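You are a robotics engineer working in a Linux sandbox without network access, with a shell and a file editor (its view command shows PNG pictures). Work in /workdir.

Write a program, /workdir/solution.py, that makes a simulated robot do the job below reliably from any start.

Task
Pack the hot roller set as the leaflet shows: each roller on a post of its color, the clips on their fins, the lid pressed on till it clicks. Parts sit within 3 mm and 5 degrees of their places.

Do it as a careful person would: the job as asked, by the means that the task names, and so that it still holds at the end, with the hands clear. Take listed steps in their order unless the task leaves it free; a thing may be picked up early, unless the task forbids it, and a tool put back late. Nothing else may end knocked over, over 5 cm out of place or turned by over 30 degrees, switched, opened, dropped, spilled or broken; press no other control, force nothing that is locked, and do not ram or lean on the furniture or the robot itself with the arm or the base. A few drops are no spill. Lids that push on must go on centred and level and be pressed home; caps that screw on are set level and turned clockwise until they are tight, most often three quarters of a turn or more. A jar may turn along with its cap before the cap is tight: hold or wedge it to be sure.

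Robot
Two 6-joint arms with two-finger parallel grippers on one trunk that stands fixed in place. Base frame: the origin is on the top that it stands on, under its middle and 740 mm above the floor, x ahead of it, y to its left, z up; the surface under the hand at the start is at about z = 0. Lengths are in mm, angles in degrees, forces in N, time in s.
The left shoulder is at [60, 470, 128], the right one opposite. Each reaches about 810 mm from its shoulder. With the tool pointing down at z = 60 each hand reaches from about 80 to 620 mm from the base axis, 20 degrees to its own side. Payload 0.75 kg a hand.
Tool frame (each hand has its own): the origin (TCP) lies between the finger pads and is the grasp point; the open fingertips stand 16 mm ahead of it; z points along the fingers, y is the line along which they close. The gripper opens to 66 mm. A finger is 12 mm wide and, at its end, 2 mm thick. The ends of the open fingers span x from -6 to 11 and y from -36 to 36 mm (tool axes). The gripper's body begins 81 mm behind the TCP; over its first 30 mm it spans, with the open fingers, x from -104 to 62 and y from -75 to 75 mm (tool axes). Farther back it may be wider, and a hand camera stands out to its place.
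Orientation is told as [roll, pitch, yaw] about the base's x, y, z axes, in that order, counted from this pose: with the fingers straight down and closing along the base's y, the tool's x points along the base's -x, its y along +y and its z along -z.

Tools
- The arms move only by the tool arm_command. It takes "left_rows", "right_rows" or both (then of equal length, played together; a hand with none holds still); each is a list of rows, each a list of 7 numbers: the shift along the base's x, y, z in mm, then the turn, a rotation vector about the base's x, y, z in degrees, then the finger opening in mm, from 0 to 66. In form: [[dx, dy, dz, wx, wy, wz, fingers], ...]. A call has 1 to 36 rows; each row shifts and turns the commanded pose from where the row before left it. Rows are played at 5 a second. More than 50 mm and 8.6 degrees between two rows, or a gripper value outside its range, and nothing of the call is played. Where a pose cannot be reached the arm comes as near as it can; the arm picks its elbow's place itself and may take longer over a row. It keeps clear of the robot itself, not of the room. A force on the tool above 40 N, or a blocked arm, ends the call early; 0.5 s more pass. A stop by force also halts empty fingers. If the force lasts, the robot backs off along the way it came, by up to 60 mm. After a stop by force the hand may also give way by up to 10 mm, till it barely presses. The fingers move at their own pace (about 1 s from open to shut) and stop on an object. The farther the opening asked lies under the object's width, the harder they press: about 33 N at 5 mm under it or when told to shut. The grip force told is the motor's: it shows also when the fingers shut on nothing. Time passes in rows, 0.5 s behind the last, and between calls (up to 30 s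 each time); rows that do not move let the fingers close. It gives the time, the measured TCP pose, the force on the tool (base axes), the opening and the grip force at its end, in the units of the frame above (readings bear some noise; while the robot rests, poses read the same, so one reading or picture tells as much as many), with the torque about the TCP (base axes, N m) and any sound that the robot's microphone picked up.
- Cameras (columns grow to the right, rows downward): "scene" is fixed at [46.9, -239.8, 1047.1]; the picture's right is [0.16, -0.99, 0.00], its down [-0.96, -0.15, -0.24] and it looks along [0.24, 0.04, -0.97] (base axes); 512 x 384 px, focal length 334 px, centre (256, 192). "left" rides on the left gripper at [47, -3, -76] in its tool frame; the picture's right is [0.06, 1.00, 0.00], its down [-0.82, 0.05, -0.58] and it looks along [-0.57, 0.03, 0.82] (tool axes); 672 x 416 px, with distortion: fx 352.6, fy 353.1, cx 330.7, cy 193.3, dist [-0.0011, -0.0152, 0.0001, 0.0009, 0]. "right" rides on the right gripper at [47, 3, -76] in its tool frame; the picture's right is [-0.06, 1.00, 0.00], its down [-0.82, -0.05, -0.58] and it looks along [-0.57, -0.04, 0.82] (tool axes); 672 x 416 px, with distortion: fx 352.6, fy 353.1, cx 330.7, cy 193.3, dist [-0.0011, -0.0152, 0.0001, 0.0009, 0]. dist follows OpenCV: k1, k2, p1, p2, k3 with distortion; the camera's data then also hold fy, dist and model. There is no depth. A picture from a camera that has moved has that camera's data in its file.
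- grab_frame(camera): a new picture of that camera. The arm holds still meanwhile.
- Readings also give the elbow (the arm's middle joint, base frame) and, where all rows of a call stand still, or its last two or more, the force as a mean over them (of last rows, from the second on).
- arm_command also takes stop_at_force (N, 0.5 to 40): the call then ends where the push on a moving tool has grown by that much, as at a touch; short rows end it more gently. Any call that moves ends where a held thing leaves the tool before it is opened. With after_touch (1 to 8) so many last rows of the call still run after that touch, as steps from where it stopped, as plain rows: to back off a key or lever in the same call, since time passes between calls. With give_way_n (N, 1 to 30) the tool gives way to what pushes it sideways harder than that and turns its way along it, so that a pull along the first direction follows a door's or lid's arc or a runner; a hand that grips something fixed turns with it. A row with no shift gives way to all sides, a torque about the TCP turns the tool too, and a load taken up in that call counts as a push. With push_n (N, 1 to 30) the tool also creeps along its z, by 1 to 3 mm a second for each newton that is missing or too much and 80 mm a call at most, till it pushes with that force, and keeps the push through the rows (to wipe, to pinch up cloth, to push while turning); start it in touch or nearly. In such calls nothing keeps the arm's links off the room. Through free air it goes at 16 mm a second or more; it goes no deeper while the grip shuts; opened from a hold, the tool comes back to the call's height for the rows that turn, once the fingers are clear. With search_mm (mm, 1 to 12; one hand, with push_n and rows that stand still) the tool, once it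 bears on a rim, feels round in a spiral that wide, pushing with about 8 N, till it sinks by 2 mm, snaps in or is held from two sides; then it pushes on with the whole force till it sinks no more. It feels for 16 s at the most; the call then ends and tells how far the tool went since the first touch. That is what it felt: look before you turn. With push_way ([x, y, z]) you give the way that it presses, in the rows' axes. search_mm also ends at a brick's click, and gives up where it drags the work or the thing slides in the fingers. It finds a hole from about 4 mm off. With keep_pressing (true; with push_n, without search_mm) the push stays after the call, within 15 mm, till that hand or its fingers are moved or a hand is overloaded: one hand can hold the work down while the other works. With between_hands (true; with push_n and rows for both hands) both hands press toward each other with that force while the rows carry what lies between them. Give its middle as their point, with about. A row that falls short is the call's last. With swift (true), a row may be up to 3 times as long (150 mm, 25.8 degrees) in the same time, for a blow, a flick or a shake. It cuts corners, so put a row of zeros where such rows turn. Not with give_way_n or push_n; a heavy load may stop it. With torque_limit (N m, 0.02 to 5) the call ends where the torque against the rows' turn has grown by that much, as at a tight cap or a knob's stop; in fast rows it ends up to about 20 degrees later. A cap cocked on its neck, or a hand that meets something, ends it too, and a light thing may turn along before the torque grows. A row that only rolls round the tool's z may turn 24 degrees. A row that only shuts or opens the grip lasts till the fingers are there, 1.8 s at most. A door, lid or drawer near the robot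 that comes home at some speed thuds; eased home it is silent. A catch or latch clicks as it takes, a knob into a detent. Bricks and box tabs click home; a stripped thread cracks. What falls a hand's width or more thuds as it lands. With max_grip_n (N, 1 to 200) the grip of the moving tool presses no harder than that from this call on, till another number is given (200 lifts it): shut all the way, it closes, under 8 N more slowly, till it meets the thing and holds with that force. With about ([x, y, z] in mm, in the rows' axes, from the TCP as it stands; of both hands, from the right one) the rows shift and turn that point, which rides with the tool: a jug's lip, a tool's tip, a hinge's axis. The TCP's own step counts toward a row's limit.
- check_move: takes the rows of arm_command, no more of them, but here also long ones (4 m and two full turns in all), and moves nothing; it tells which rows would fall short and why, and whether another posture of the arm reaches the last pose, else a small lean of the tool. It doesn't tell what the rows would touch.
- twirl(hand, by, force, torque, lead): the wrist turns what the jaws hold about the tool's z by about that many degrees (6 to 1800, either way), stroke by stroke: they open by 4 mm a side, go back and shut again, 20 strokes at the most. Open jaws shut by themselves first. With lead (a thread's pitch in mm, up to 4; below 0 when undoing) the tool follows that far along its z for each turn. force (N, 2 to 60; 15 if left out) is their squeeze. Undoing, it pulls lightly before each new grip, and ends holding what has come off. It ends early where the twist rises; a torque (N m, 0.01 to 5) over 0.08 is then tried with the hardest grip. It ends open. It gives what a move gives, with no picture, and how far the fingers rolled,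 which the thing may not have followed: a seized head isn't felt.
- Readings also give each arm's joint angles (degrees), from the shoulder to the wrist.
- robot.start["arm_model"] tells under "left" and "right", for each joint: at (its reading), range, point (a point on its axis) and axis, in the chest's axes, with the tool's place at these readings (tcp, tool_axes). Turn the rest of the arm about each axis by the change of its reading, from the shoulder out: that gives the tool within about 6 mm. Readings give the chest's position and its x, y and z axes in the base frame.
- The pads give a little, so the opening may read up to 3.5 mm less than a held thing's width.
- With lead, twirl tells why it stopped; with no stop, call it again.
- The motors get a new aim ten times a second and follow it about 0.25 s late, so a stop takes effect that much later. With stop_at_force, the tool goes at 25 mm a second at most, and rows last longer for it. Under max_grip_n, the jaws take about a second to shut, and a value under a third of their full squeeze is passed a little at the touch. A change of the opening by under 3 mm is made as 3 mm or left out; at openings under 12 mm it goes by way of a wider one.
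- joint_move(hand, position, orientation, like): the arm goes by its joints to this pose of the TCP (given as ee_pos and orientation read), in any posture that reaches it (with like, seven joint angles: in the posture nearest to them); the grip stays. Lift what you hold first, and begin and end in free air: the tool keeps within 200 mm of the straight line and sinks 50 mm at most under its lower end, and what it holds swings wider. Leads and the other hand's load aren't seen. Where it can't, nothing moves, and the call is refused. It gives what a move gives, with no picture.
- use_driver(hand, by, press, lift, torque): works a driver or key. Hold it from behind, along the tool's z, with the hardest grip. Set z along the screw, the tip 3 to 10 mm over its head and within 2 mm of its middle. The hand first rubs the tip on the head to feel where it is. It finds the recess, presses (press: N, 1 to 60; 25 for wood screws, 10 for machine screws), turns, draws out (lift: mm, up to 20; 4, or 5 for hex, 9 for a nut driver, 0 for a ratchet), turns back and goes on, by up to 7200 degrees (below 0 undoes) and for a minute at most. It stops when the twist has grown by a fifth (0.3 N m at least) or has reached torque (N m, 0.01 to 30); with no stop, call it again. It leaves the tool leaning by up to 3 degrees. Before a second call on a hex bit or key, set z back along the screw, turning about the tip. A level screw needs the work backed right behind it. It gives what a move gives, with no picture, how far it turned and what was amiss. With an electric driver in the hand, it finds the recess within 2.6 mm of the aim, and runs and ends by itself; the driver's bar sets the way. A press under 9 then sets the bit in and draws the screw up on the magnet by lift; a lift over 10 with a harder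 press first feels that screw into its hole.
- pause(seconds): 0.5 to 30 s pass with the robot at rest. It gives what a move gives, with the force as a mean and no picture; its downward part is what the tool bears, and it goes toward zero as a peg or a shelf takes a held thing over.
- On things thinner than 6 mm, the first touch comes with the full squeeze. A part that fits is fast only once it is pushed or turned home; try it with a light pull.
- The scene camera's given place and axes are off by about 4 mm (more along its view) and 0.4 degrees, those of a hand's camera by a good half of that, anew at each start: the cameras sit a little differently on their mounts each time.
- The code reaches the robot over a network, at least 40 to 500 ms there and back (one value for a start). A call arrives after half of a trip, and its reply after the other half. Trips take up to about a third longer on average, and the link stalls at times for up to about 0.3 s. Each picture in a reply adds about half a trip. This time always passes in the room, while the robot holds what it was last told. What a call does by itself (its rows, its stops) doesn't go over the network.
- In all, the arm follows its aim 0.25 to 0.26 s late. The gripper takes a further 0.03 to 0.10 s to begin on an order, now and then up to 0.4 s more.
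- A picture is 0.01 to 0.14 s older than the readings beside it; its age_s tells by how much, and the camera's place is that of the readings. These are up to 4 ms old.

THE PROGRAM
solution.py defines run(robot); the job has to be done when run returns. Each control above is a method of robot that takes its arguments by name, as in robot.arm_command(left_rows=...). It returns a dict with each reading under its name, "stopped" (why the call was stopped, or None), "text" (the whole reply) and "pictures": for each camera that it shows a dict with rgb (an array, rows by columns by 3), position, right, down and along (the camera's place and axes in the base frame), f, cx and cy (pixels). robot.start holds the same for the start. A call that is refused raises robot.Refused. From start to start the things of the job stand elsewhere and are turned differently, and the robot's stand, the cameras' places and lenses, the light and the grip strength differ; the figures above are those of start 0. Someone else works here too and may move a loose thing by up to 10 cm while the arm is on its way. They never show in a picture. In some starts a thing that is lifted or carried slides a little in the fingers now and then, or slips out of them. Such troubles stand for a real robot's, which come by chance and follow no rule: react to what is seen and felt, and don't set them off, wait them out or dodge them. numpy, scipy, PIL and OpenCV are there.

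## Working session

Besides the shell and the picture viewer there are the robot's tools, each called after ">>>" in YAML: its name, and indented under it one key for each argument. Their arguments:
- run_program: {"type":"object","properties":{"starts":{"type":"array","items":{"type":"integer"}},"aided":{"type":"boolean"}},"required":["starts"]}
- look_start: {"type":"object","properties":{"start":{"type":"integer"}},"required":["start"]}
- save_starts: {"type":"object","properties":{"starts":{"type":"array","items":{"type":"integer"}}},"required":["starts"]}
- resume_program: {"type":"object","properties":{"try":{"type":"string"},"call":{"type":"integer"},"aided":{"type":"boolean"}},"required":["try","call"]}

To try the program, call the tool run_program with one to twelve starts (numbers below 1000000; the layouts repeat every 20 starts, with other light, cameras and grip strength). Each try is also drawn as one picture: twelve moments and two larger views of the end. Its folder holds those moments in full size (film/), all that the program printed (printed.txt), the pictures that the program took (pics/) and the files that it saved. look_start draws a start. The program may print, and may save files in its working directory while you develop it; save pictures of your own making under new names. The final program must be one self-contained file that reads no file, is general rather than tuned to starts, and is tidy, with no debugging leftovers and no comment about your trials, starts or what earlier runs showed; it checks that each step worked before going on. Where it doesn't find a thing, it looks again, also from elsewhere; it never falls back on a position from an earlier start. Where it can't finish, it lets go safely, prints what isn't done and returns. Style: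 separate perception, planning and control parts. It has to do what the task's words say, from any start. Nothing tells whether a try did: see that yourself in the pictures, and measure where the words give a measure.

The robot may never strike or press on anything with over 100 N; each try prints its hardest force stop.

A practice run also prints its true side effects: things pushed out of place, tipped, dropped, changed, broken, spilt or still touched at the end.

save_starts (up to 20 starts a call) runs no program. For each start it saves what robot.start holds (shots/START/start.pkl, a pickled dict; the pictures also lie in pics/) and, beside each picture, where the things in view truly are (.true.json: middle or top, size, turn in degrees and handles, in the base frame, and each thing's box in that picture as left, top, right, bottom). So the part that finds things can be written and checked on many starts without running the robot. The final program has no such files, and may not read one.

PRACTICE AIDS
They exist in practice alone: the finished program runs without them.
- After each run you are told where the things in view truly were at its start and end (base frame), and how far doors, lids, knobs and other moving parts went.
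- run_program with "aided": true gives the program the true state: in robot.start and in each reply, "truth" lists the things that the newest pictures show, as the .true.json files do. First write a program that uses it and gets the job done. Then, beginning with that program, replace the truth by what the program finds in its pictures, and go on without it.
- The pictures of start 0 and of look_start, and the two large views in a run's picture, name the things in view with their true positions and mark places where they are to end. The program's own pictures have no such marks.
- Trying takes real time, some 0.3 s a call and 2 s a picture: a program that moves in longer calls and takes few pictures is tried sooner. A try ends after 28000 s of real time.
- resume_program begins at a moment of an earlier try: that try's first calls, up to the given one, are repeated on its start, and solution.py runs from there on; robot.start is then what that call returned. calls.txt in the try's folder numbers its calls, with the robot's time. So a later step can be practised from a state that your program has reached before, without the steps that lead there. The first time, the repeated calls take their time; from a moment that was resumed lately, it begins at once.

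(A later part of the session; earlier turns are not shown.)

View /tmp/chk.png

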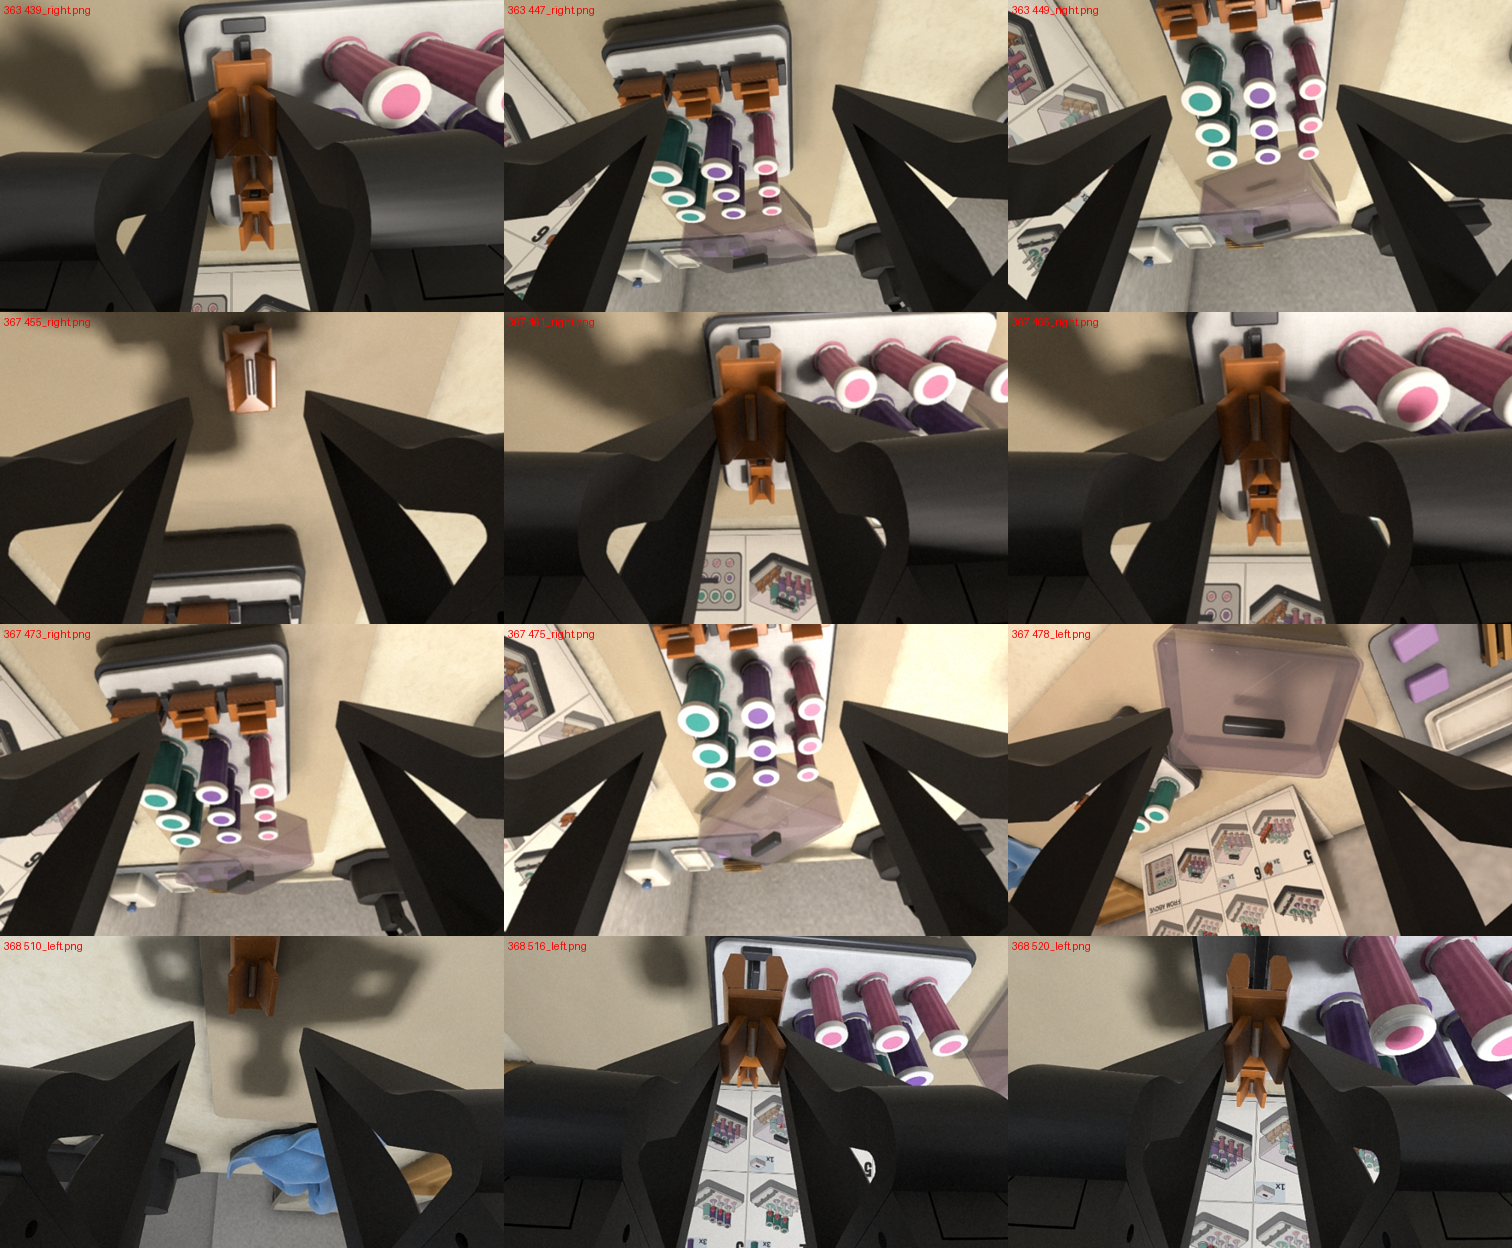

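>>> run_program:
  starts: [367,368,371,372,373,374,375,376,377,378,379]
  aided: false

```text
start 367: the program ran to its end; ended at 681 s after 351 calls; force stops 0; side effects: none; picture: runs/038_start367/film.png
truly, at the start (base frame, mm): large hot roller middle [412.0, -198.0, 41.0], turned -42.0 degrees; large hot roller middle [366.0, -360.0, 42.0], turned 26.0 degrees; large hot roller middle [372.0, -292.0, 41.0], turned 43.0 degrees; medium hot roller middle [467.0, -282.0, 41.0], turned 106.0 degrees; medium hot roller middle [430.0, -355.0, 42.0], turned 138.0 degrees; medium hot roller middle [223.0, -369.0, 42.0], turned -175.0 degrees; small hot roller middle [488.0, -154.0, 41.0], turned 137.0 degrees; small hot roller middle [258.0, -326.0, 41.0], turned -47.0 degrees; small hot roller middle [314.0, -301.0, 41.0], turned 97.0 degrees; roller clip middle [347.0, -203.0, 28.0], turned -54.0 degrees; roller case lid middle [368.0, 234.0, 59.0], turned 50.0 degrees; hot roller case middle [358.0, -30.0, 52.0], turned -90.0 degrees; roller board middle [358.0, -30.0, 5.0], turned -90.0 degrees; hot roller leaflet middle [647.0, -25.0, 133.0], turned -91.0 degrees; blue guest towel middle [348.0, -552.0, 22.0], its own corners [[424.0, -650.0, 3.0], [329.0, -587.0, 3.0], [217.0, -589.0, 35.0], [401.0, -404.0, 13.0]], 30% lying open; lavender guest soap middle [417.0, 430.0, 19.0], turned -86.0 degrees
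truly, at the end (base frame, mm): large hot roller middle [402.0, 39.0, 83.0], turned -12.0 degrees; large hot roller middle [402.0, -2.0, 83.0], turned 62.0 degrees; large hot roller middle [402.0, -44.0, 83.0], turned 73.0 degrees; medium hot roller middle [352.0, 40.0, 83.0], turned 136.0 degrees; medium hot roller middle [352.0, -2.0, 83.0], turned 176.0 degrees; medium hot roller middle [352.0, -44.0, 83.0], turned -12.0 degrees; small hot roller middle [308.0, 40.0, 83.0], turned 166.0 degrees; small hot roller middle [308.0, -44.0, 83.0], turned -44.0 degrees; small hot roller middle [308.0, -2.0, 83.0], turned 110.0 degrees; roller clip middle [309.0, -99.0, 70.0], turned 90.0 degrees; roller clip middle [405.0, -100.0, 70.0], turned -90.0 degrees; roller clip middle [359.0, -99.0, 70.0], turned -89.0 degrees; roller case lid middle [358.0, -30.0, 94.0], turned 90.0 degrees; blue guest towel middle [348.0, -552.0, 22.0], its own corners [[424.0, -650.0, 3.0], [329.0, -587.0, 3.0], [217.0, -589.0, 35.0], [401.0, -404.0, 13.0]], 30% lying open; lavender guest soap middle [417.0, 430.0, 19.0], turned -86.0 degrees; bamboo drain grid middle [450.0, 528.0, 19.0], turned -2.0 degrees
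The set is packed and shut.

start 368: the simulator could not run this start; take another

start 371: the program ran to its end; ended at 776 s after 415 calls; force stops 0; side effects: none; picture: runs/038_start371/film.png
truly, at the start (base frame, mm): large hot roller middle [488.0, -107.0, 41.0], turned 97.0 degrees; large hot roller middle [413.0, -244.0, 42.0], turned 49.0 degrees; large hot roller middle [300.0, -157.0, 41.0], turned -53.0 degrees; medium hot roller middle [448.0, -186.0, 42.0], turned -61.0 degrees; medium hot roller middle [371.0, -67.0, 41.0], turned 173.0 degrees; medium hot roller middle [229.0, -269.0, 42.0], turned 163.0 degrees; small hot roller middle [321.0, -265.0, 42.0], turned 121.0 degrees; small hot roller middle [315.0, -72.0, 41.0], turned -169.0 degrees; small hot roller middle [466.0, -238.0, 42.0], turned -74.0 degrees; roller clip middle [199.0, -158.0, 28.0], turned -155.0 degrees; roller clip middle [238.0, -121.0, 28.0], turned -75.0 degrees; roller clip middle [253.0, -223.0, 29.0], turned -84.0 degrees; roller case lid middle [375.0, 358.0, 59.0], turned 99.0 degrees; hot roller case middle [358.0, 70.0, 52.0], turned -90.0 degrees; roller board middle [358.0, 70.0, 5.0], turned -90.0 degrees; hot roller leaflet middle [644.0, 102.0, 133.0], turned -89.0 degrees
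truly, at the end (base frame, mm): large hot roller middle [402.0, 56.0, 83.0], turned 129.0 degrees; large hot roller middle [402.0, 99.0, 83.0], turned 95.0 degrees; large hot roller middle [402.0, 141.0, 83.0], turned 2.0 degrees; medium hot roller middle [352.0, 56.0, 83.0], turned -31.0 degrees; medium hot roller middle [352.0, 141.0, 83.0], turned -155.0 degrees; medium hot roller middle [352.0, 99.0, 83.0], turned 173.0 degrees; small hot roller middle [309.0, 57.0, 83.0], turned 135.0 degrees; small hot roller middle [308.0, 140.0, 83.0], turned -149.0 degrees; small hot roller middle [308.0, 98.0, 83.0], turned -48.0 degrees; roller clip middle [407.0, 2.0, 70.0], turned -90.0 degrees; roller clip middle [311.0, 2.0, 70.0], turned -90.0 degrees; roller clip middle [359.0, 2.0, 70.0], turned -89.0 degrees; roller case lid middle [359.0, 70.0, 94.0], turned 90.0 degrees; blue guest towel middle [348.0, -452.0, 22.0], its own corners [[424.0, -550.0, 3.0], [329.0, -487.0, 3.0], [216.0, -489.0, 34.0], [401.0, -304.0, 13.0]], 30% lying open; lavender guest soap middle [417.0, 530.0, 19.0], turned -86.0 degrees; lavender guest soap middle [483.0, 530.0, 19.0], turned -93.0 degrees
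The set is packed and shut.

start 372: the program ran to its end; ended at 637 s after 352 calls; force stops 0; side effects: none; picture: runs/038_start372/film.png
truly, at the start (base frame, mm): large hot roller middle [469.0, -209.0, 41.0], turned -128.0 degrees; large hot roller middle [344.0, -394.0, 42.0], turned 109.0 degrees; large hot roller middle [448.0, -416.0, 42.0], turned 170.0 degrees; medium hot roller middle [470.0, -314.0, 41.0], turned -82.0 degrees; medium hot roller middle [397.0, -245.0, 41.0], turned -90.0 degrees; medium hot roller middle [517.0, -395.0, 42.0], turned -144.0 degrees; small hot roller middle [394.0, -292.0, 41.0], turned -149.0 degrees; small hot roller middle [311.0, -322.0, 41.0], turned 161.0 degrees; small hot roller middle [331.0, -227.0, 41.0], turned 38.0 degrees; roller clip middle [181.0, -304.0, 24.0], turned 84.0 degrees; roller clip middle [175.0, -240.0, 23.0], turned 84.0 degrees; roller clip middle [267.0, -411.0, 29.0], turned 5.0 degrees; roller case lid middle [398.0, 198.0, 59.0], turned -84.0 degrees; hot roller case middle [358.0, -80.0, 52.0], turned -90.0 degrees; roller board middle [358.0, -80.0, 5.0], turned -90.0 degrees; blue guest towel middle [348.0, -602.0, 22.0], its own corners [[424.0, -700.0, 3.0], [329.0, -637.0, 3.0], [217.0, -639.0, 35.0], [402.0, -454.0, 13.0]], 30% lying open
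truly, at the end (base frame, mm): large hot roller middle [403.0, -10.0, 83.0], turned -95.0 degrees; large hot roller middle [402.0, -52.0, 83.0], turned 159.0 degrees; large hot roller middle [402.0, -94.0, 83.0], turned -132.0 degrees; medium hot roller middle [352.0, -52.0, 83.0], turned -47.0 degrees; medium hot roller middle [352.0, -94.0, 83.0], turned -56.0 degrees; medium hot roller middle [352.0, -10.0, 83.0], turned -94.0 degrees; small hot roller middle [309.0, -94.0, 83.0], turned -91.0 degrees; small hot roller middle [309.0, -10.0, 83.0], turned -174.0 degrees; small hot roller middle [308.0, -52.0, 83.0], turned 45.0 degrees; roller clip middle [357.0, -149.0, 70.0], turned 91.0 degrees; roller clip middle [407.0, -148.0, 70.0], turned 90.0 degrees; roller clip middle [309.0, -149.0, 70.0], turned -90.0 degrees; roller case lid middle [358.0, -80.0, 94.0], turned -90.0 degrees; blue guest towel middle [348.0, -602.0, 22.0], its own corners [[424.0, -700.0, 3.0], [329.0, -637.0, 3.0], [216.0, -639.0, 34.0], [401.0, -454.0, 13.0]], 30% lying open; lavender guest soap middle [417.0, 380.0, 19.0], turned -86.0 degrees; bamboo drain grid middle [450.0, 478.0, 19.0], turned -2.0 degrees
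The set is packed and shut.

start 373: the program ran to its end; ended at 688 s after 397 calls; force stops 0; side effects: none; picture: runs/038_start373/film.png
truly, at the start (base frame, mm): large hot roller middle [461.0, -122.0, 41.0], turned 87.0 degrees; large hot roller middle [428.0, -326.0, 42.0], turned -76.0 degrees; large hot roller middle [335.0, -197.0, 41.0], turned 177.0 degrees; medium hot roller middle [481.0, -196.0, 41.0], turned 49.0 degrees; medium hot roller middle [362.0, -323.0, 42.0], turned -72.0 degrees; medium hot roller middle [497.0, -259.0, 42.0], turned -12.0 degrees; small hot roller middle [305.0, -273.0, 42.0], turned 101.0 degrees; small hot roller middle [310.0, -316.0, 42.0], turned -134.0 degrees; small hot roller middle [399.0, -131.0, 41.0], turned -34.0 degrees; roller clip middle [160.0, -156.0, 19.0], turned 153.0 degrees; roller clip middle [242.0, -219.0, 28.0], turned 23.0 degrees; roller clip middle [399.0, -201.0, 28.0], turned 84.0 degrees; roller case lid middle [402.0, 309.0, 59.0], turned 99.0 degrees; hot roller case middle [358.0, 20.0, 52.0], turned -90.0 degrees; roller board middle [358.0, 20.0, 5.0], turned -90.0 degrees; blue guest towel middle [348.0, -502.0, 22.0], its own corners [[424.0, -600.0, 3.0], [329.0, -537.0, 3.0], [217.0, -539.0, 34.0], [401.0, -354.0, 13.0]], 30% lying open
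truly, at the end (base frame, mm): large hot roller middle [401.0, 48.0, 83.0], turned 118.0 degrees; large hot roller middle [402.0, 6.0, 83.0], turned -31.0 degrees; large hot roller middle [401.0, 91.0, 83.0], turned -119.0 degrees; medium hot roller middle [352.0, 48.0, 83.0], turned 64.0 degrees; medium hot roller middle [352.0, 91.0, 83.0], turned 13.0 degrees; medium hot roller middle [352.0, 7.0, 83.0], turned 23.0 degrees; small hot roller middle [308.0, 6.0, 83.0], turned 146.0 degrees; small hot roller middle [308.0, 48.0, 83.0], turned -96.0 degrees; small hot roller middle [308.0, 90.0, 83.0], turned -13.0 degrees; roller clip middle [310.0, -48.0, 70.0], turned 90.0 degrees; roller clip middle [405.0, -49.0, 70.0], turned -90.0 degrees; roller clip middle [358.0, -48.0, 70.0], turned 90.0 degrees; roller case lid middle [358.0, 20.0, 94.0], turned 90.0 degrees; blue guest towel middle [348.0, -502.0, 22.0], its own corners [[424.0, -600.0, 3.0], [329.0, -537.0, 3.0], [217.0, -539.0, 35.0], [401.0, -354.0, 13.0]], 30% lying open; lavender guest soap middle [417.0, 480.0, 19.0], turned -86.0 degrees; bamboo drain grid middle [450.0, 578.0, 19.0], turned -2.0 degrees
clip 1: the clip is no longer where it was
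The set is packed and shut.

start 374: the simulator could not run this start; take another

start 375: the program ran to its end; ended at 646 s after 357 calls; force stops 0; side effects: none; picture: runs/038_start375/film.png
truly, at the start (base frame, mm): large hot roller middle [342.0, -262.0, 41.0], turned 114.0 degrees; large hot roller middle [544.0, -319.0, 32.0], turned -27.0 degrees; large hot roller middle [311.0, -323.0, 42.0], turned -21.0 degrees; medium hot roller middle [494.0, -259.0, 41.0], turned -105.0 degrees; medium hot roller middle [351.0, -175.0, 41.0], turned -2.0 degrees; medium hot roller middle [470.0, -319.0, 42.0], turned 70.0 degrees; small hot roller middle [364.0, -371.0, 42.0], turned -62.0 degrees; small hot roller middle [215.0, -372.0, 42.0], turned -105.0 degrees; small hot roller middle [392.0, -230.0, 41.0], turned -65.0 degrees; roller clip middle [185.0, -244.0, 25.0], turned 106.0 degrees; roller clip middle [253.0, -259.0, 28.0], turned -105.0 degrees; roller clip middle [388.0, -328.0, 29.0], turned -95.0 degrees; roller case lid middle [357.0, 278.0, 59.0], turned -168.0 degrees; hot roller case middle [358.0, -30.0, 52.0], turned -90.0 degrees; roller board middle [358.0, -30.0, 5.0], turned -90.0 degrees; blue guest towel middle [348.0, -552.0, 22.0], its own corners [[424.0, -650.0, 3.0], [329.0, -587.0, 3.0], [217.0, -589.0, 35.0], [402.0, -405.0, 13.0]], 30% lying open
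truly, at the end (base frame, mm): large hot roller middle [402.0, -43.0, 83.0], turned 9.0 degrees; large hot roller middle [402.0, -2.0, 83.0], turned 15.0 degrees; medium hot roller middle [352.0, -1.0, 83.0], turned -82.0 degrees; medium hot roller middle [352.0, -43.0, 83.0], turned 12.0 degrees; medium hot roller middle [352.0, 40.0, 83.0], turned 98.0 degrees; small hot roller middle [308.0, -2.0, 83.0], turned -30.0 degrees; small hot roller middle [308.0, -44.0, 83.0], turned 134.0 degrees; small hot roller middle [308.0, 40.0, 83.0], turned -48.0 degrees; roller clip middle [309.0, -99.0, 70.0], turned 90.0 degrees; roller clip middle [406.0, -99.0, 70.0], turned -90.0 degrees; roller case lid middle [358.0, -30.0, 94.0], turned 91.0 degrees; blue guest towel middle [348.0, -552.0, 22.0], its own corners [[424.0, -650.0, 3.0], [329.0, -587.0, 3.0], [216.0, -589.0, 34.0], [401.0, -404.0, 13.0]], 30% lying open; lavender guest soap middle [417.0, 430.0, 19.0], turned -86.0 degrees; bamboo drain grid middle [450.0, 528.0, 19.0], turned -2.0 degrees; lavender guest soap middle [483.0, 430.0, 19.0], turned -93.0 degrees; soap board middle [563.0, 480.0, 4.0], turned -90.0 degrees
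The set is packed and shut.

start 376: the program ran to its end; ended at 776 s after 433 calls; force stops 0; side effects: none; picture: runs/038_start376/film.png
truly, at the start (base frame, mm): large hot roller middle [421.0, -128.0, 41.0], turned 5.0 degrees; large hot roller middle [390.0, -302.0, 42.0], turned -53.0 degrees; large hot roller middle [353.0, -143.0, 42.0], turned 91.0 degrees; medium hot roller middle [452.0, -280.0, 42.0], turned 6.0 degrees; medium hot roller middle [387.0, -193.0, 42.0], turned 3.0 degrees; medium hot roller middle [511.0, -289.0, 42.0], turned 79.0 degrees; small hot roller middle [496.0, -210.0, 42.0], turned 23.0 degrees; small hot roller middle [305.0, -319.0, 42.0], turned -89.0 degrees; small hot roller middle [480.0, -110.0, 41.0], turned -70.0 degrees; roller clip middle [203.0, -149.0, 29.0], turned 21.0 degrees; roller clip middle [134.0, -149.0, 19.0], turned 105.0 degrees; roller clip middle [300.0, -124.0, 28.0], turned -6.0 degrees; roller case lid middle [387.0, 313.0, 59.0], turned -13.0 degrees; hot roller case middle [358.0, 20.0, 53.0], turned -90.0 degrees; roller board middle [358.0, 20.0, 5.0], turned -90.0 degrees; hot roller leaflet middle [636.0, 15.0, 133.0], turned -89.0 degrees
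truly, at the end (base frame, mm): large hot roller middle [402.0, 48.0, 83.0], turned 27.0 degrees; large hot roller middle [402.0, 6.0, 83.0], turned -27.0 degrees; large hot roller middle [402.0, 91.0, 83.0], turned 144.0 degrees; medium hot roller middle [352.0, 48.0, 83.0], turned 43.0 degrees; medium hot roller middle [351.0, 6.0, 83.0], turned -25.0 degrees; medium hot roller middle [352.0, 91.0, 83.0], turned 176.0 degrees; small hot roller middle [308.0, 48.0, 83.0], turned 57.0 degrees; small hot roller middle [307.0, 6.0, 83.0], turned -45.0 degrees; small hot roller middle [308.0, 90.0, 83.0], turned -51.0 degrees; roller clip middle [404.0, -48.0, 70.0], turned -90.0 degrees; roller clip middle [309.0, -49.0, 70.0], turned 90.0 degrees; roller clip middle [357.0, -49.0, 70.0], turned -90.0 degrees; roller case lid middle [358.0, 20.0, 94.0], turned -89.0 degrees; blue guest towel middle [348.0, -502.0, 22.0], its own corners [[424.0, -600.0, 3.0], [329.0, -537.0, 3.0], [216.0, -539.0, 34.0], [401.0, -354.0, 13.0]], 30% lying open; lavender guest soap middle [417.0, 480.0, 19.0], turned -86.0 degrees; bamboo drain grid middle [450.0, 578.0, 19.0], turned -2.0 degrees
purple roller 1: the purple roller slipped out of the hand
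The set is packed and shut.

start 377: the simulator could not run this start; take another

start 378: the program ran to its end; ended at 709 s after 403 calls; force stops 0; side effects: none; picture: runs/038_start378/film.png
truly, at the start (base frame, mm): large hot roller middle [379.0, -277.0, 41.0], turned 58.0 degrees; large hot roller middle [501.0, -324.0, 42.0], turned 117.0 degrees; large hot roller middle [318.0, -308.0, 41.0], turned 13.0 degrees; medium hot roller middle [368.0, -363.0, 42.0], turned 6.0 degrees; medium hot roller middle [472.0, -238.0, 41.0], turned -148.0 degrees; medium hot roller middle [448.0, -190.0, 41.0], turned -8.0 degrees; small hot roller middle [430.0, -292.0, 41.0], turned 11.0 degrees; small hot roller middle [491.0, -189.0, 41.0], turned 169.0 degrees; small hot roller middle [331.0, -195.0, 41.0], turned -90.0 degrees; roller clip middle [159.0, -180.0, 11.0], turned 141.0 degrees; roller clip middle [259.0, -212.0, 28.0], turned 159.0 degrees; roller clip middle [252.0, -347.0, 29.0], turned -34.0 degrees; roller case lid middle [358.0, 205.0, 59.0], turned 0.0 degrees; lavender guest soap middle [417.0, 430.0, 19.0], turned -86.0 degrees; bamboo drain grid middle [450.0, 528.0, 19.0], turned -2.0 degrees; lavender guest soap middle [483.0, 430.0, 19.0], turned -93.0 degrees
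truly, at the end (base frame, mm): large hot roller middle [402.0, -2.0, 83.0], turned 95.0 degrees; large hot roller middle [402.0, 40.0, 83.0], turned 167.0 degrees; large hot roller middle [402.0, -44.0, 83.0], turned 47.0 degrees; medium hot roller middle [352.0, -44.0, 83.0], turned 57.0 degrees; medium hot roller middle [353.0, 41.0, 83.0], turned -122.0 degrees; medium hot roller middle [352.0, -1.0, 83.0], turned 14.0 degrees; small hot roller middle [308.0, -44.0, 83.0], turned 39.0 degrees; small hot roller middle [308.0, 40.0, 83.0], turned -160.0 degrees; small hot roller middle [308.0, -2.0, 83.0], turned -96.0 degrees; roller clip middle [309.0, -99.0, 70.0], turned 90.0 degrees; roller clip middle [407.0, -98.0, 70.0], turned 90.0 degrees; roller clip middle [358.0, -98.0, 70.0], turned -90.0 degrees; roller case lid middle [358.0, -30.0, 94.0], turned -90.0 degrees; blue guest towel middle [349.0, -552.0, 22.0], its own corners [[425.0, -649.0, 3.0], [329.0, -586.0, 3.0], [217.0, -589.0, 34.0], [402.0, -404.0, 13.0]], 30% lying open; lavender guest soap middle [417.0, 430.0, 19.0], turned -86.0 degrees; bamboo drain grid middle [450.0, 528.0, 19.0], turned -2.0 degrees
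clip 3: the clip is no longer where it was
The set is packed and shut.

start 379: the program ran to its end; ended at 857 s after 432 calls; force stops 0; side effects: none; picture: runs/038_start379/film.png
truly, at the start (base frame, mm): large hot roller middle [479.0, -107.0, 41.0], turned -61.0 degrees; large hot roller middle [443.0, -179.0, 41.0], turned 5.0 degrees; large hot roller middle [379.0, -218.0, 41.0], turned 172.0 degrees; medium hot roller middle [240.0, -323.0, 41.0], turned 23.0 degrees; medium hot roller middle [378.0, -324.0, 41.0], turned -102.0 degrees; medium hot roller middle [317.0, -156.0, 41.0], turned 134.0 degrees; small hot roller middle [325.0, -280.0, 41.0], turned -26.0 degrees; small hot roller middle [400.0, -172.0, 41.0], turned -5.0 degrees; small hot roller middle [494.0, -184.0, 41.0], turned -69.0 degrees; roller clip middle [249.0, -198.0, 28.0], turned 60.0 degrees; roller clip middle [146.0, -187.0, 19.0], turned -168.0 degrees; roller clip middle [253.0, -273.0, 28.0], turned -84.0 degrees; roller case lid middle [400.0, 256.0, 59.0], turned 92.0 degrees; hot roller case middle [358.0, 20.0, 52.0], turned -90.0 degrees; roller board middle [358.0, 20.0, 5.0], turned -90.0 degrees; hot roller leaflet middle [634.0, -2.0, 133.0], turned -90.0 degrees
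truly, at the end (base frame, mm): large hot roller middle [401.0, 48.0, 83.0], turned -37.0 degrees; large hot roller middle [401.0, 6.0, 83.0], turned 72.0 degrees; large hot roller middle [402.0, 90.0, 83.0], turned -129.0 degrees; medium hot roller middle [352.0, 6.0, 83.0], turned 45.0 degrees; medium hot roller middle [352.0, 48.0, 83.0], turned -65.0 degrees; medium hot roller middle [352.0, 90.0, 83.0], turned -167.0 degrees; small hot roller middle [308.0, 6.0, 83.0], turned -136.0 degrees; small hot roller middle [308.0, 48.0, 83.0], turned 18.0 degrees; small hot roller middle [308.0, 90.0, 83.0], turned -51.0 degrees; roller clip middle [311.0, -48.0, 70.0], turned 90.0 degrees; roller clip middle [359.0, -48.0, 70.0], turned 90.0 degrees; roller clip middle [407.0, -48.0, 70.0], turned -90.0 degrees; roller case lid middle [358.0, 20.0, 94.0], turned 90.0 degrees; blue guest towel middle [348.0, -502.0, 22.0], its own corners [[424.0, -600.0, 3.0], [329.0, -537.0, 3.0], [217.0, -539.0, 35.0], [401.0, -354.0, 13.0]], 30% lying open; bamboo towel tray middle [628.0, -480.0, 14.0], turned -90.0 degrees
pink roller 3: the pink roller slipped out of the hand
The set is packed and shut.
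```

```bash
cd /workdir; for s in 368 374 377; do d=runs/038_start$s; echo == $s; cat $d/printed.txt; ls $d/pics/*.png | wc -l; done; python3 - <<'E'
from PIL import Image, ImageDraw
import glob,os
fs=sorted(glob.glob('runs/038_start375/pics/*_right.png'))[-3:]
for s in (368,374,377): fs+=sorted(glob.glob(f'runs/038_start{s}/pics/*.png'))[-3:]
W=Image.new('RGB',(1512,1248))
for i,f in enumerate(fs):
    im=Image.open(f).resize((504,312)); ImageDraw.Draw(im).text((4,4),f[14:17]+' '+os.path.basename(f),fill=(255,0,0)); W.paste(im,(504*(i%3),312*(i//3)))
W.save('/tmp/chk.png')
E
```

```text
== 368
127
== 374
teal roller 1: the teal roller is no longer where it was
purple roller 3: the purple roller is no longer where it was
122
== 377
teal roller 2: the teal roller is no longer where it was
purple roller 2: the purple roller slipped out of the hand
purple roller 2: the purple roller slipped out of the hand
purple roller 3: the purple roller slipped out of the hand
purple roller 3: the purple roller is no longer where it was
purple roller 3: the purple roller is no longer where it was
112
```

View /tmp/chk.png

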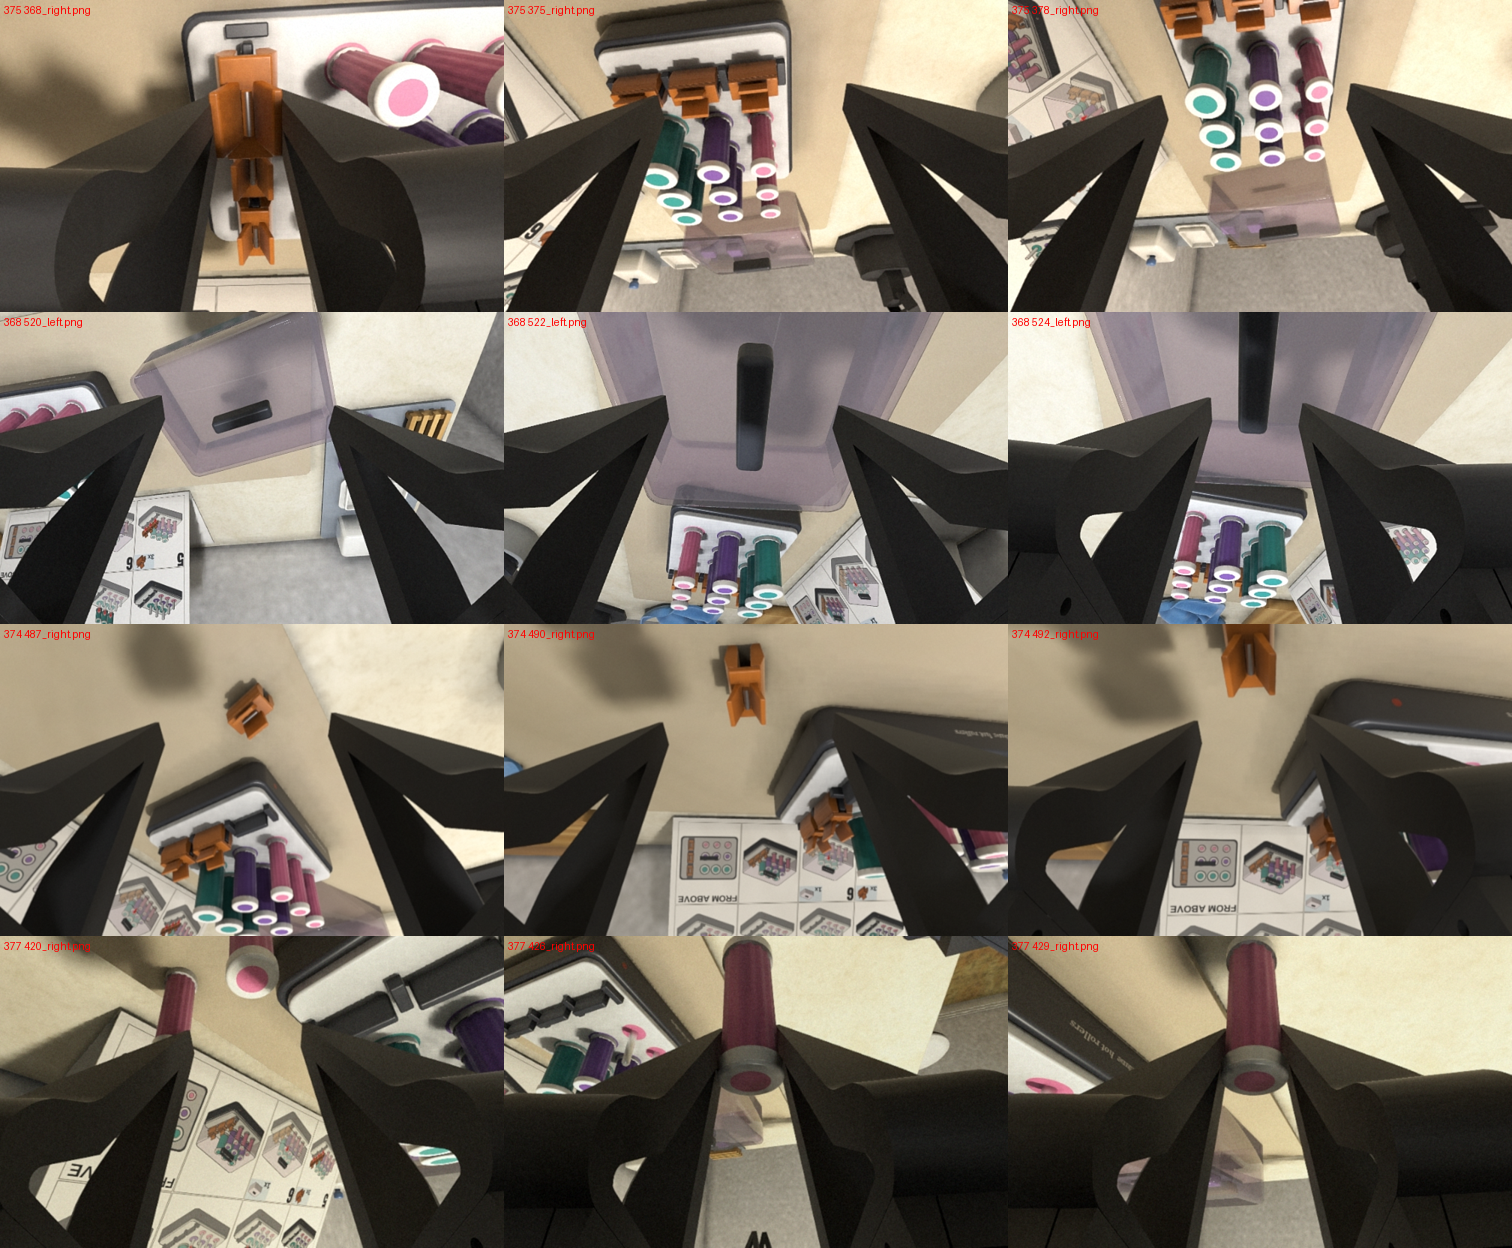

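>>> run_program:
  starts: [368,374,377]
  aided: false

```text
start 368: the program ran to its end; ended at 921 s after 506 calls; force stops 0; side effects: none; picture: runs/039_start368/film.png
truly, at the start (base frame, mm): large hot roller middle [493.0, 8.0, 41.0], turned -1.0 degrees; large hot roller middle [368.0, -213.0, 42.0], turned -98.0 degrees; large hot roller middle [367.0, -67.0, 41.0], turned -27.0 degrees; medium hot roller middle [463.0, -109.0, 41.0], turned -90.0 degrees; medium hot roller middle [363.0, -123.0, 41.0], turned 138.0 degrees; medium hot roller middle [308.0, -119.0, 41.0], turned -19.0 degrees; small hot roller middle [479.0, -167.0, 42.0], turned 109.0 degrees; small hot roller middle [487.0, -113.0, 42.0], turned -133.0 degrees; small hot roller middle [433.0, -206.0, 42.0], turned -29.0 degrees; roller clip middle [111.0, -36.0, 19.0], turned 114.0 degrees; roller clip middle [236.0, -36.0, 28.0], turned 45.0 degrees; roller clip middle [252.0, -211.0, 29.0], turned -74.0 degrees; roller case lid middle [323.0, 415.0, 59.0], turned -78.0 degrees; hot roller case middle [358.0, 120.0, 52.0], turned -90.0 degrees; roller board middle [358.0, 120.0, 5.0], turned -90.0 degrees; hot roller leaflet middle [638.0, 66.0, 133.0], turned -88.0 degrees
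truly, at the end (base frame, mm): large hot roller middle [402.0, 107.0, 83.0], turned -35.0 degrees; large hot roller middle [403.0, 149.0, 83.0], turned -90.0 degrees; large hot roller middle [403.0, 191.0, 83.0], turned -13.0 degrees; medium hot roller middle [353.0, 107.0, 83.0], turned -19.0 degrees; medium hot roller middle [352.0, 149.0, 83.0], turned 151.0 degrees; medium hot roller middle [352.0, 191.0, 83.0], turned 11.0 degrees; small hot roller middle [308.0, 149.0, 83.0], turned -152.0 degrees; small hot roller middle [308.0, 106.0, 83.0], turned -105.0 degrees; small hot roller middle [309.0, 191.0, 83.0], turned 42.0 degrees; roller clip middle [407.0, 51.0, 70.0], turned -90.0 degrees; roller clip middle [360.0, 52.0, 70.0], turned 90.0 degrees; roller clip middle [312.0, 51.0, 70.0], turned 90.0 degrees; roller case lid middle [358.0, 121.0, 94.0], turned -90.0 degrees; blue guest towel middle [348.0, -402.0, 22.0], its own corners [[425.0, -499.0, 3.0], [329.0, -436.0, 3.0], [217.0, -439.0, 34.0], [402.0, -254.0, 12.0]], 30% lying open; lavender guest soap middle [417.0, 580.0, 19.0], turned -86.0 degrees; lavender guest soap middle [483.0, 580.0, 19.0], turned -93.0 degrees
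The set is packed and shut.

start 374: the program ran to its end; ended at 928 s after 506 calls; force stops 0; side effects: none; picture: runs/039_start374/film.png
truly, at the start (base frame, mm): large hot roller middle [463.0, -95.0, 41.0], turned -90.0 degrees; large hot roller middle [425.0, -214.0, 42.0], turned -9.0 degrees; large hot roller middle [490.0, -224.0, 42.0], turned -100.0 degrees; medium hot roller middle [470.0, -150.0, 41.0], turned -117.0 degrees; medium hot roller middle [458.0, -276.0, 42.0], turned 129.0 degrees; medium hot roller middle [246.0, -279.0, 42.0], turned 102.0 degrees; small hot roller middle [238.0, -234.0, 42.0], turned -60.0 degrees; small hot roller middle [397.0, -159.0, 41.0], turned -90.0 degrees; small hot roller middle [331.0, -95.0, 41.0], turned -90.0 degrees; roller clip middle [253.0, -95.0, 28.0], turned -78.0 degrees; roller clip middle [158.0, -139.0, 19.0], turned 25.0 degrees; roller clip middle [385.0, -100.0, 28.0], turned 0.0 degrees; roller case lid middle [370.0, 353.0, 59.0], turned 111.0 degrees; hot roller case middle [358.0, 70.0, 52.0], turned -90.0 degrees; roller board middle [358.0, 70.0, 5.0], turned -90.0 degrees; hot roller leaflet middle [643.0, 41.0, 133.0], turned -89.0 degrees
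truly, at the end (base frame, mm): large hot roller middle [402.0, 57.0, 83.0], turned -43.0 degrees; large hot roller middle [402.0, 141.0, 83.0], turned 60.0 degrees; large hot roller middle [402.0, 99.0, 83.0], turned -53.0 degrees; medium hot roller middle [352.0, 57.0, 83.0], turned -95.0 degrees; medium hot roller middle [352.0, 141.0, 83.0], turned -125.0 degrees; medium hot roller middle [352.0, 99.0, 83.0], turned 87.0 degrees; small hot roller middle [308.0, 56.0, 83.0], turned -96.0 degrees; small hot roller middle [308.0, 98.0, 83.0], turned -72.0 degrees; small hot roller middle [308.0, 141.0, 83.0], turned -93.0 degrees; roller clip middle [310.0, 1.0, 70.0], turned -90.0 degrees; roller clip middle [360.0, 1.0, 70.0], turned 90.0 degrees; roller clip middle [407.0, 2.0, 70.0], turned -90.0 degrees; roller case lid middle [358.0, 71.0, 94.0], turned 91.0 degrees; blue guest towel middle [349.0, -452.0, 22.0], its own corners [[425.0, -550.0, 3.0], [329.0, -487.0, 3.0], [217.0, -489.0, 34.0], [401.0, -301.0, 12.0]], 32% lying open; lavender guest soap middle [417.0, 530.0, 19.0], turned -86.0 degrees; lavender guest soap middle [483.0, 530.0, 19.0], turned -93.0 degrees
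pink roller 3: the pink roller slipped out of the hand
clip 2: the clip cannot be put in as it sits in the hand
The set is packed and shut.

start 377: the program ran to its end; ended at 1122 s after 547 calls; force stops 0; side effects: none; picture: runs/039_start377/film.png
truly, at the start (base frame, mm): large hot roller middle [376.0, -81.0, 41.0], turned 79.0 degrees; large hot roller middle [512.0, -209.0, 41.0], turned -137.0 degrees; large hot roller middle [331.0, -159.0, 41.0], turned -90.0 degrees; medium hot roller middle [317.0, -274.0, 42.0], turned 174.0 degrees; medium hot roller middle [436.0, -172.0, 41.0], turned 124.0 degrees; medium hot roller middle [248.0, -256.0, 42.0], turned 29.0 degrees; small hot roller middle [425.0, -70.0, 41.0], turned -166.0 degrees; small hot roller middle [460.0, -233.0, 42.0], turned 120.0 degrees; small hot roller middle [494.0, -62.0, 41.0], turned -137.0 degrees; roller clip middle [130.0, -139.0, 19.0], turned 63.0 degrees; roller clip middle [207.0, -97.0, 28.0], turned 6.0 degrees; roller clip middle [378.0, -272.0, 29.0], turned -104.0 degrees; roller case lid middle [358.0, 305.0, 59.0], turned 0.0 degrees; hot roller case middle [358.0, 70.0, 52.0], turned -90.0 degrees; roller board middle [358.0, 70.0, 5.0], turned -90.0 degrees; hot roller leaflet middle [645.0, 138.0, 133.0], turned -88.0 degrees
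truly, at the end (base frame, mm): large hot roller middle [403.0, 140.0, 83.0], turned 92.0 degrees; large hot roller middle [402.0, 98.0, 83.0], turned -89.0 degrees; large hot roller middle [402.0, 57.0, 83.0], turned -29.0 degrees; medium hot roller middle [352.0, 57.0, 83.0], turned 169.0 degrees; medium hot roller middle [352.0, 99.0, 83.0], turned 126.0 degrees; medium hot roller middle [352.0, 141.0, 83.0], turned 50.0 degrees; small hot roller middle [308.0, 141.0, 83.0], turned -131.0 degrees; small hot roller middle [309.0, 56.0, 83.0], turned -34.0 degrees; small hot roller middle [308.0, 98.0, 83.0], turned -124.0 degrees; roller clip middle [311.0, 1.0, 70.0], turned -90.0 degrees; roller clip middle [359.0, 1.0, 70.0], turned 90.0 degrees; roller clip middle [408.0, 1.0, 70.0], turned 90.0 degrees; roller case lid middle [358.0, 70.0, 94.0], turned -90.0 degrees; blue guest towel middle [348.0, -452.0, 22.0], its own corners [[424.0, -550.0, 3.0], [329.0, -487.0, 3.0], [216.0, -489.0, 34.0], [401.0, -304.0, 13.0]], 31% lying open; lavender guest soap middle [417.0, 530.0, 19.0], turned -86.0 degrees; lavender guest soap middle [483.0, 530.0, 19.0], turned -93.0 degrees
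teal roller 2: the teal roller is no longer where it was
pink roller 1: the pink roller slipped out of the hand
pink roller 3: the pink roller slipped out of the hand
The set is packed and shut.
```

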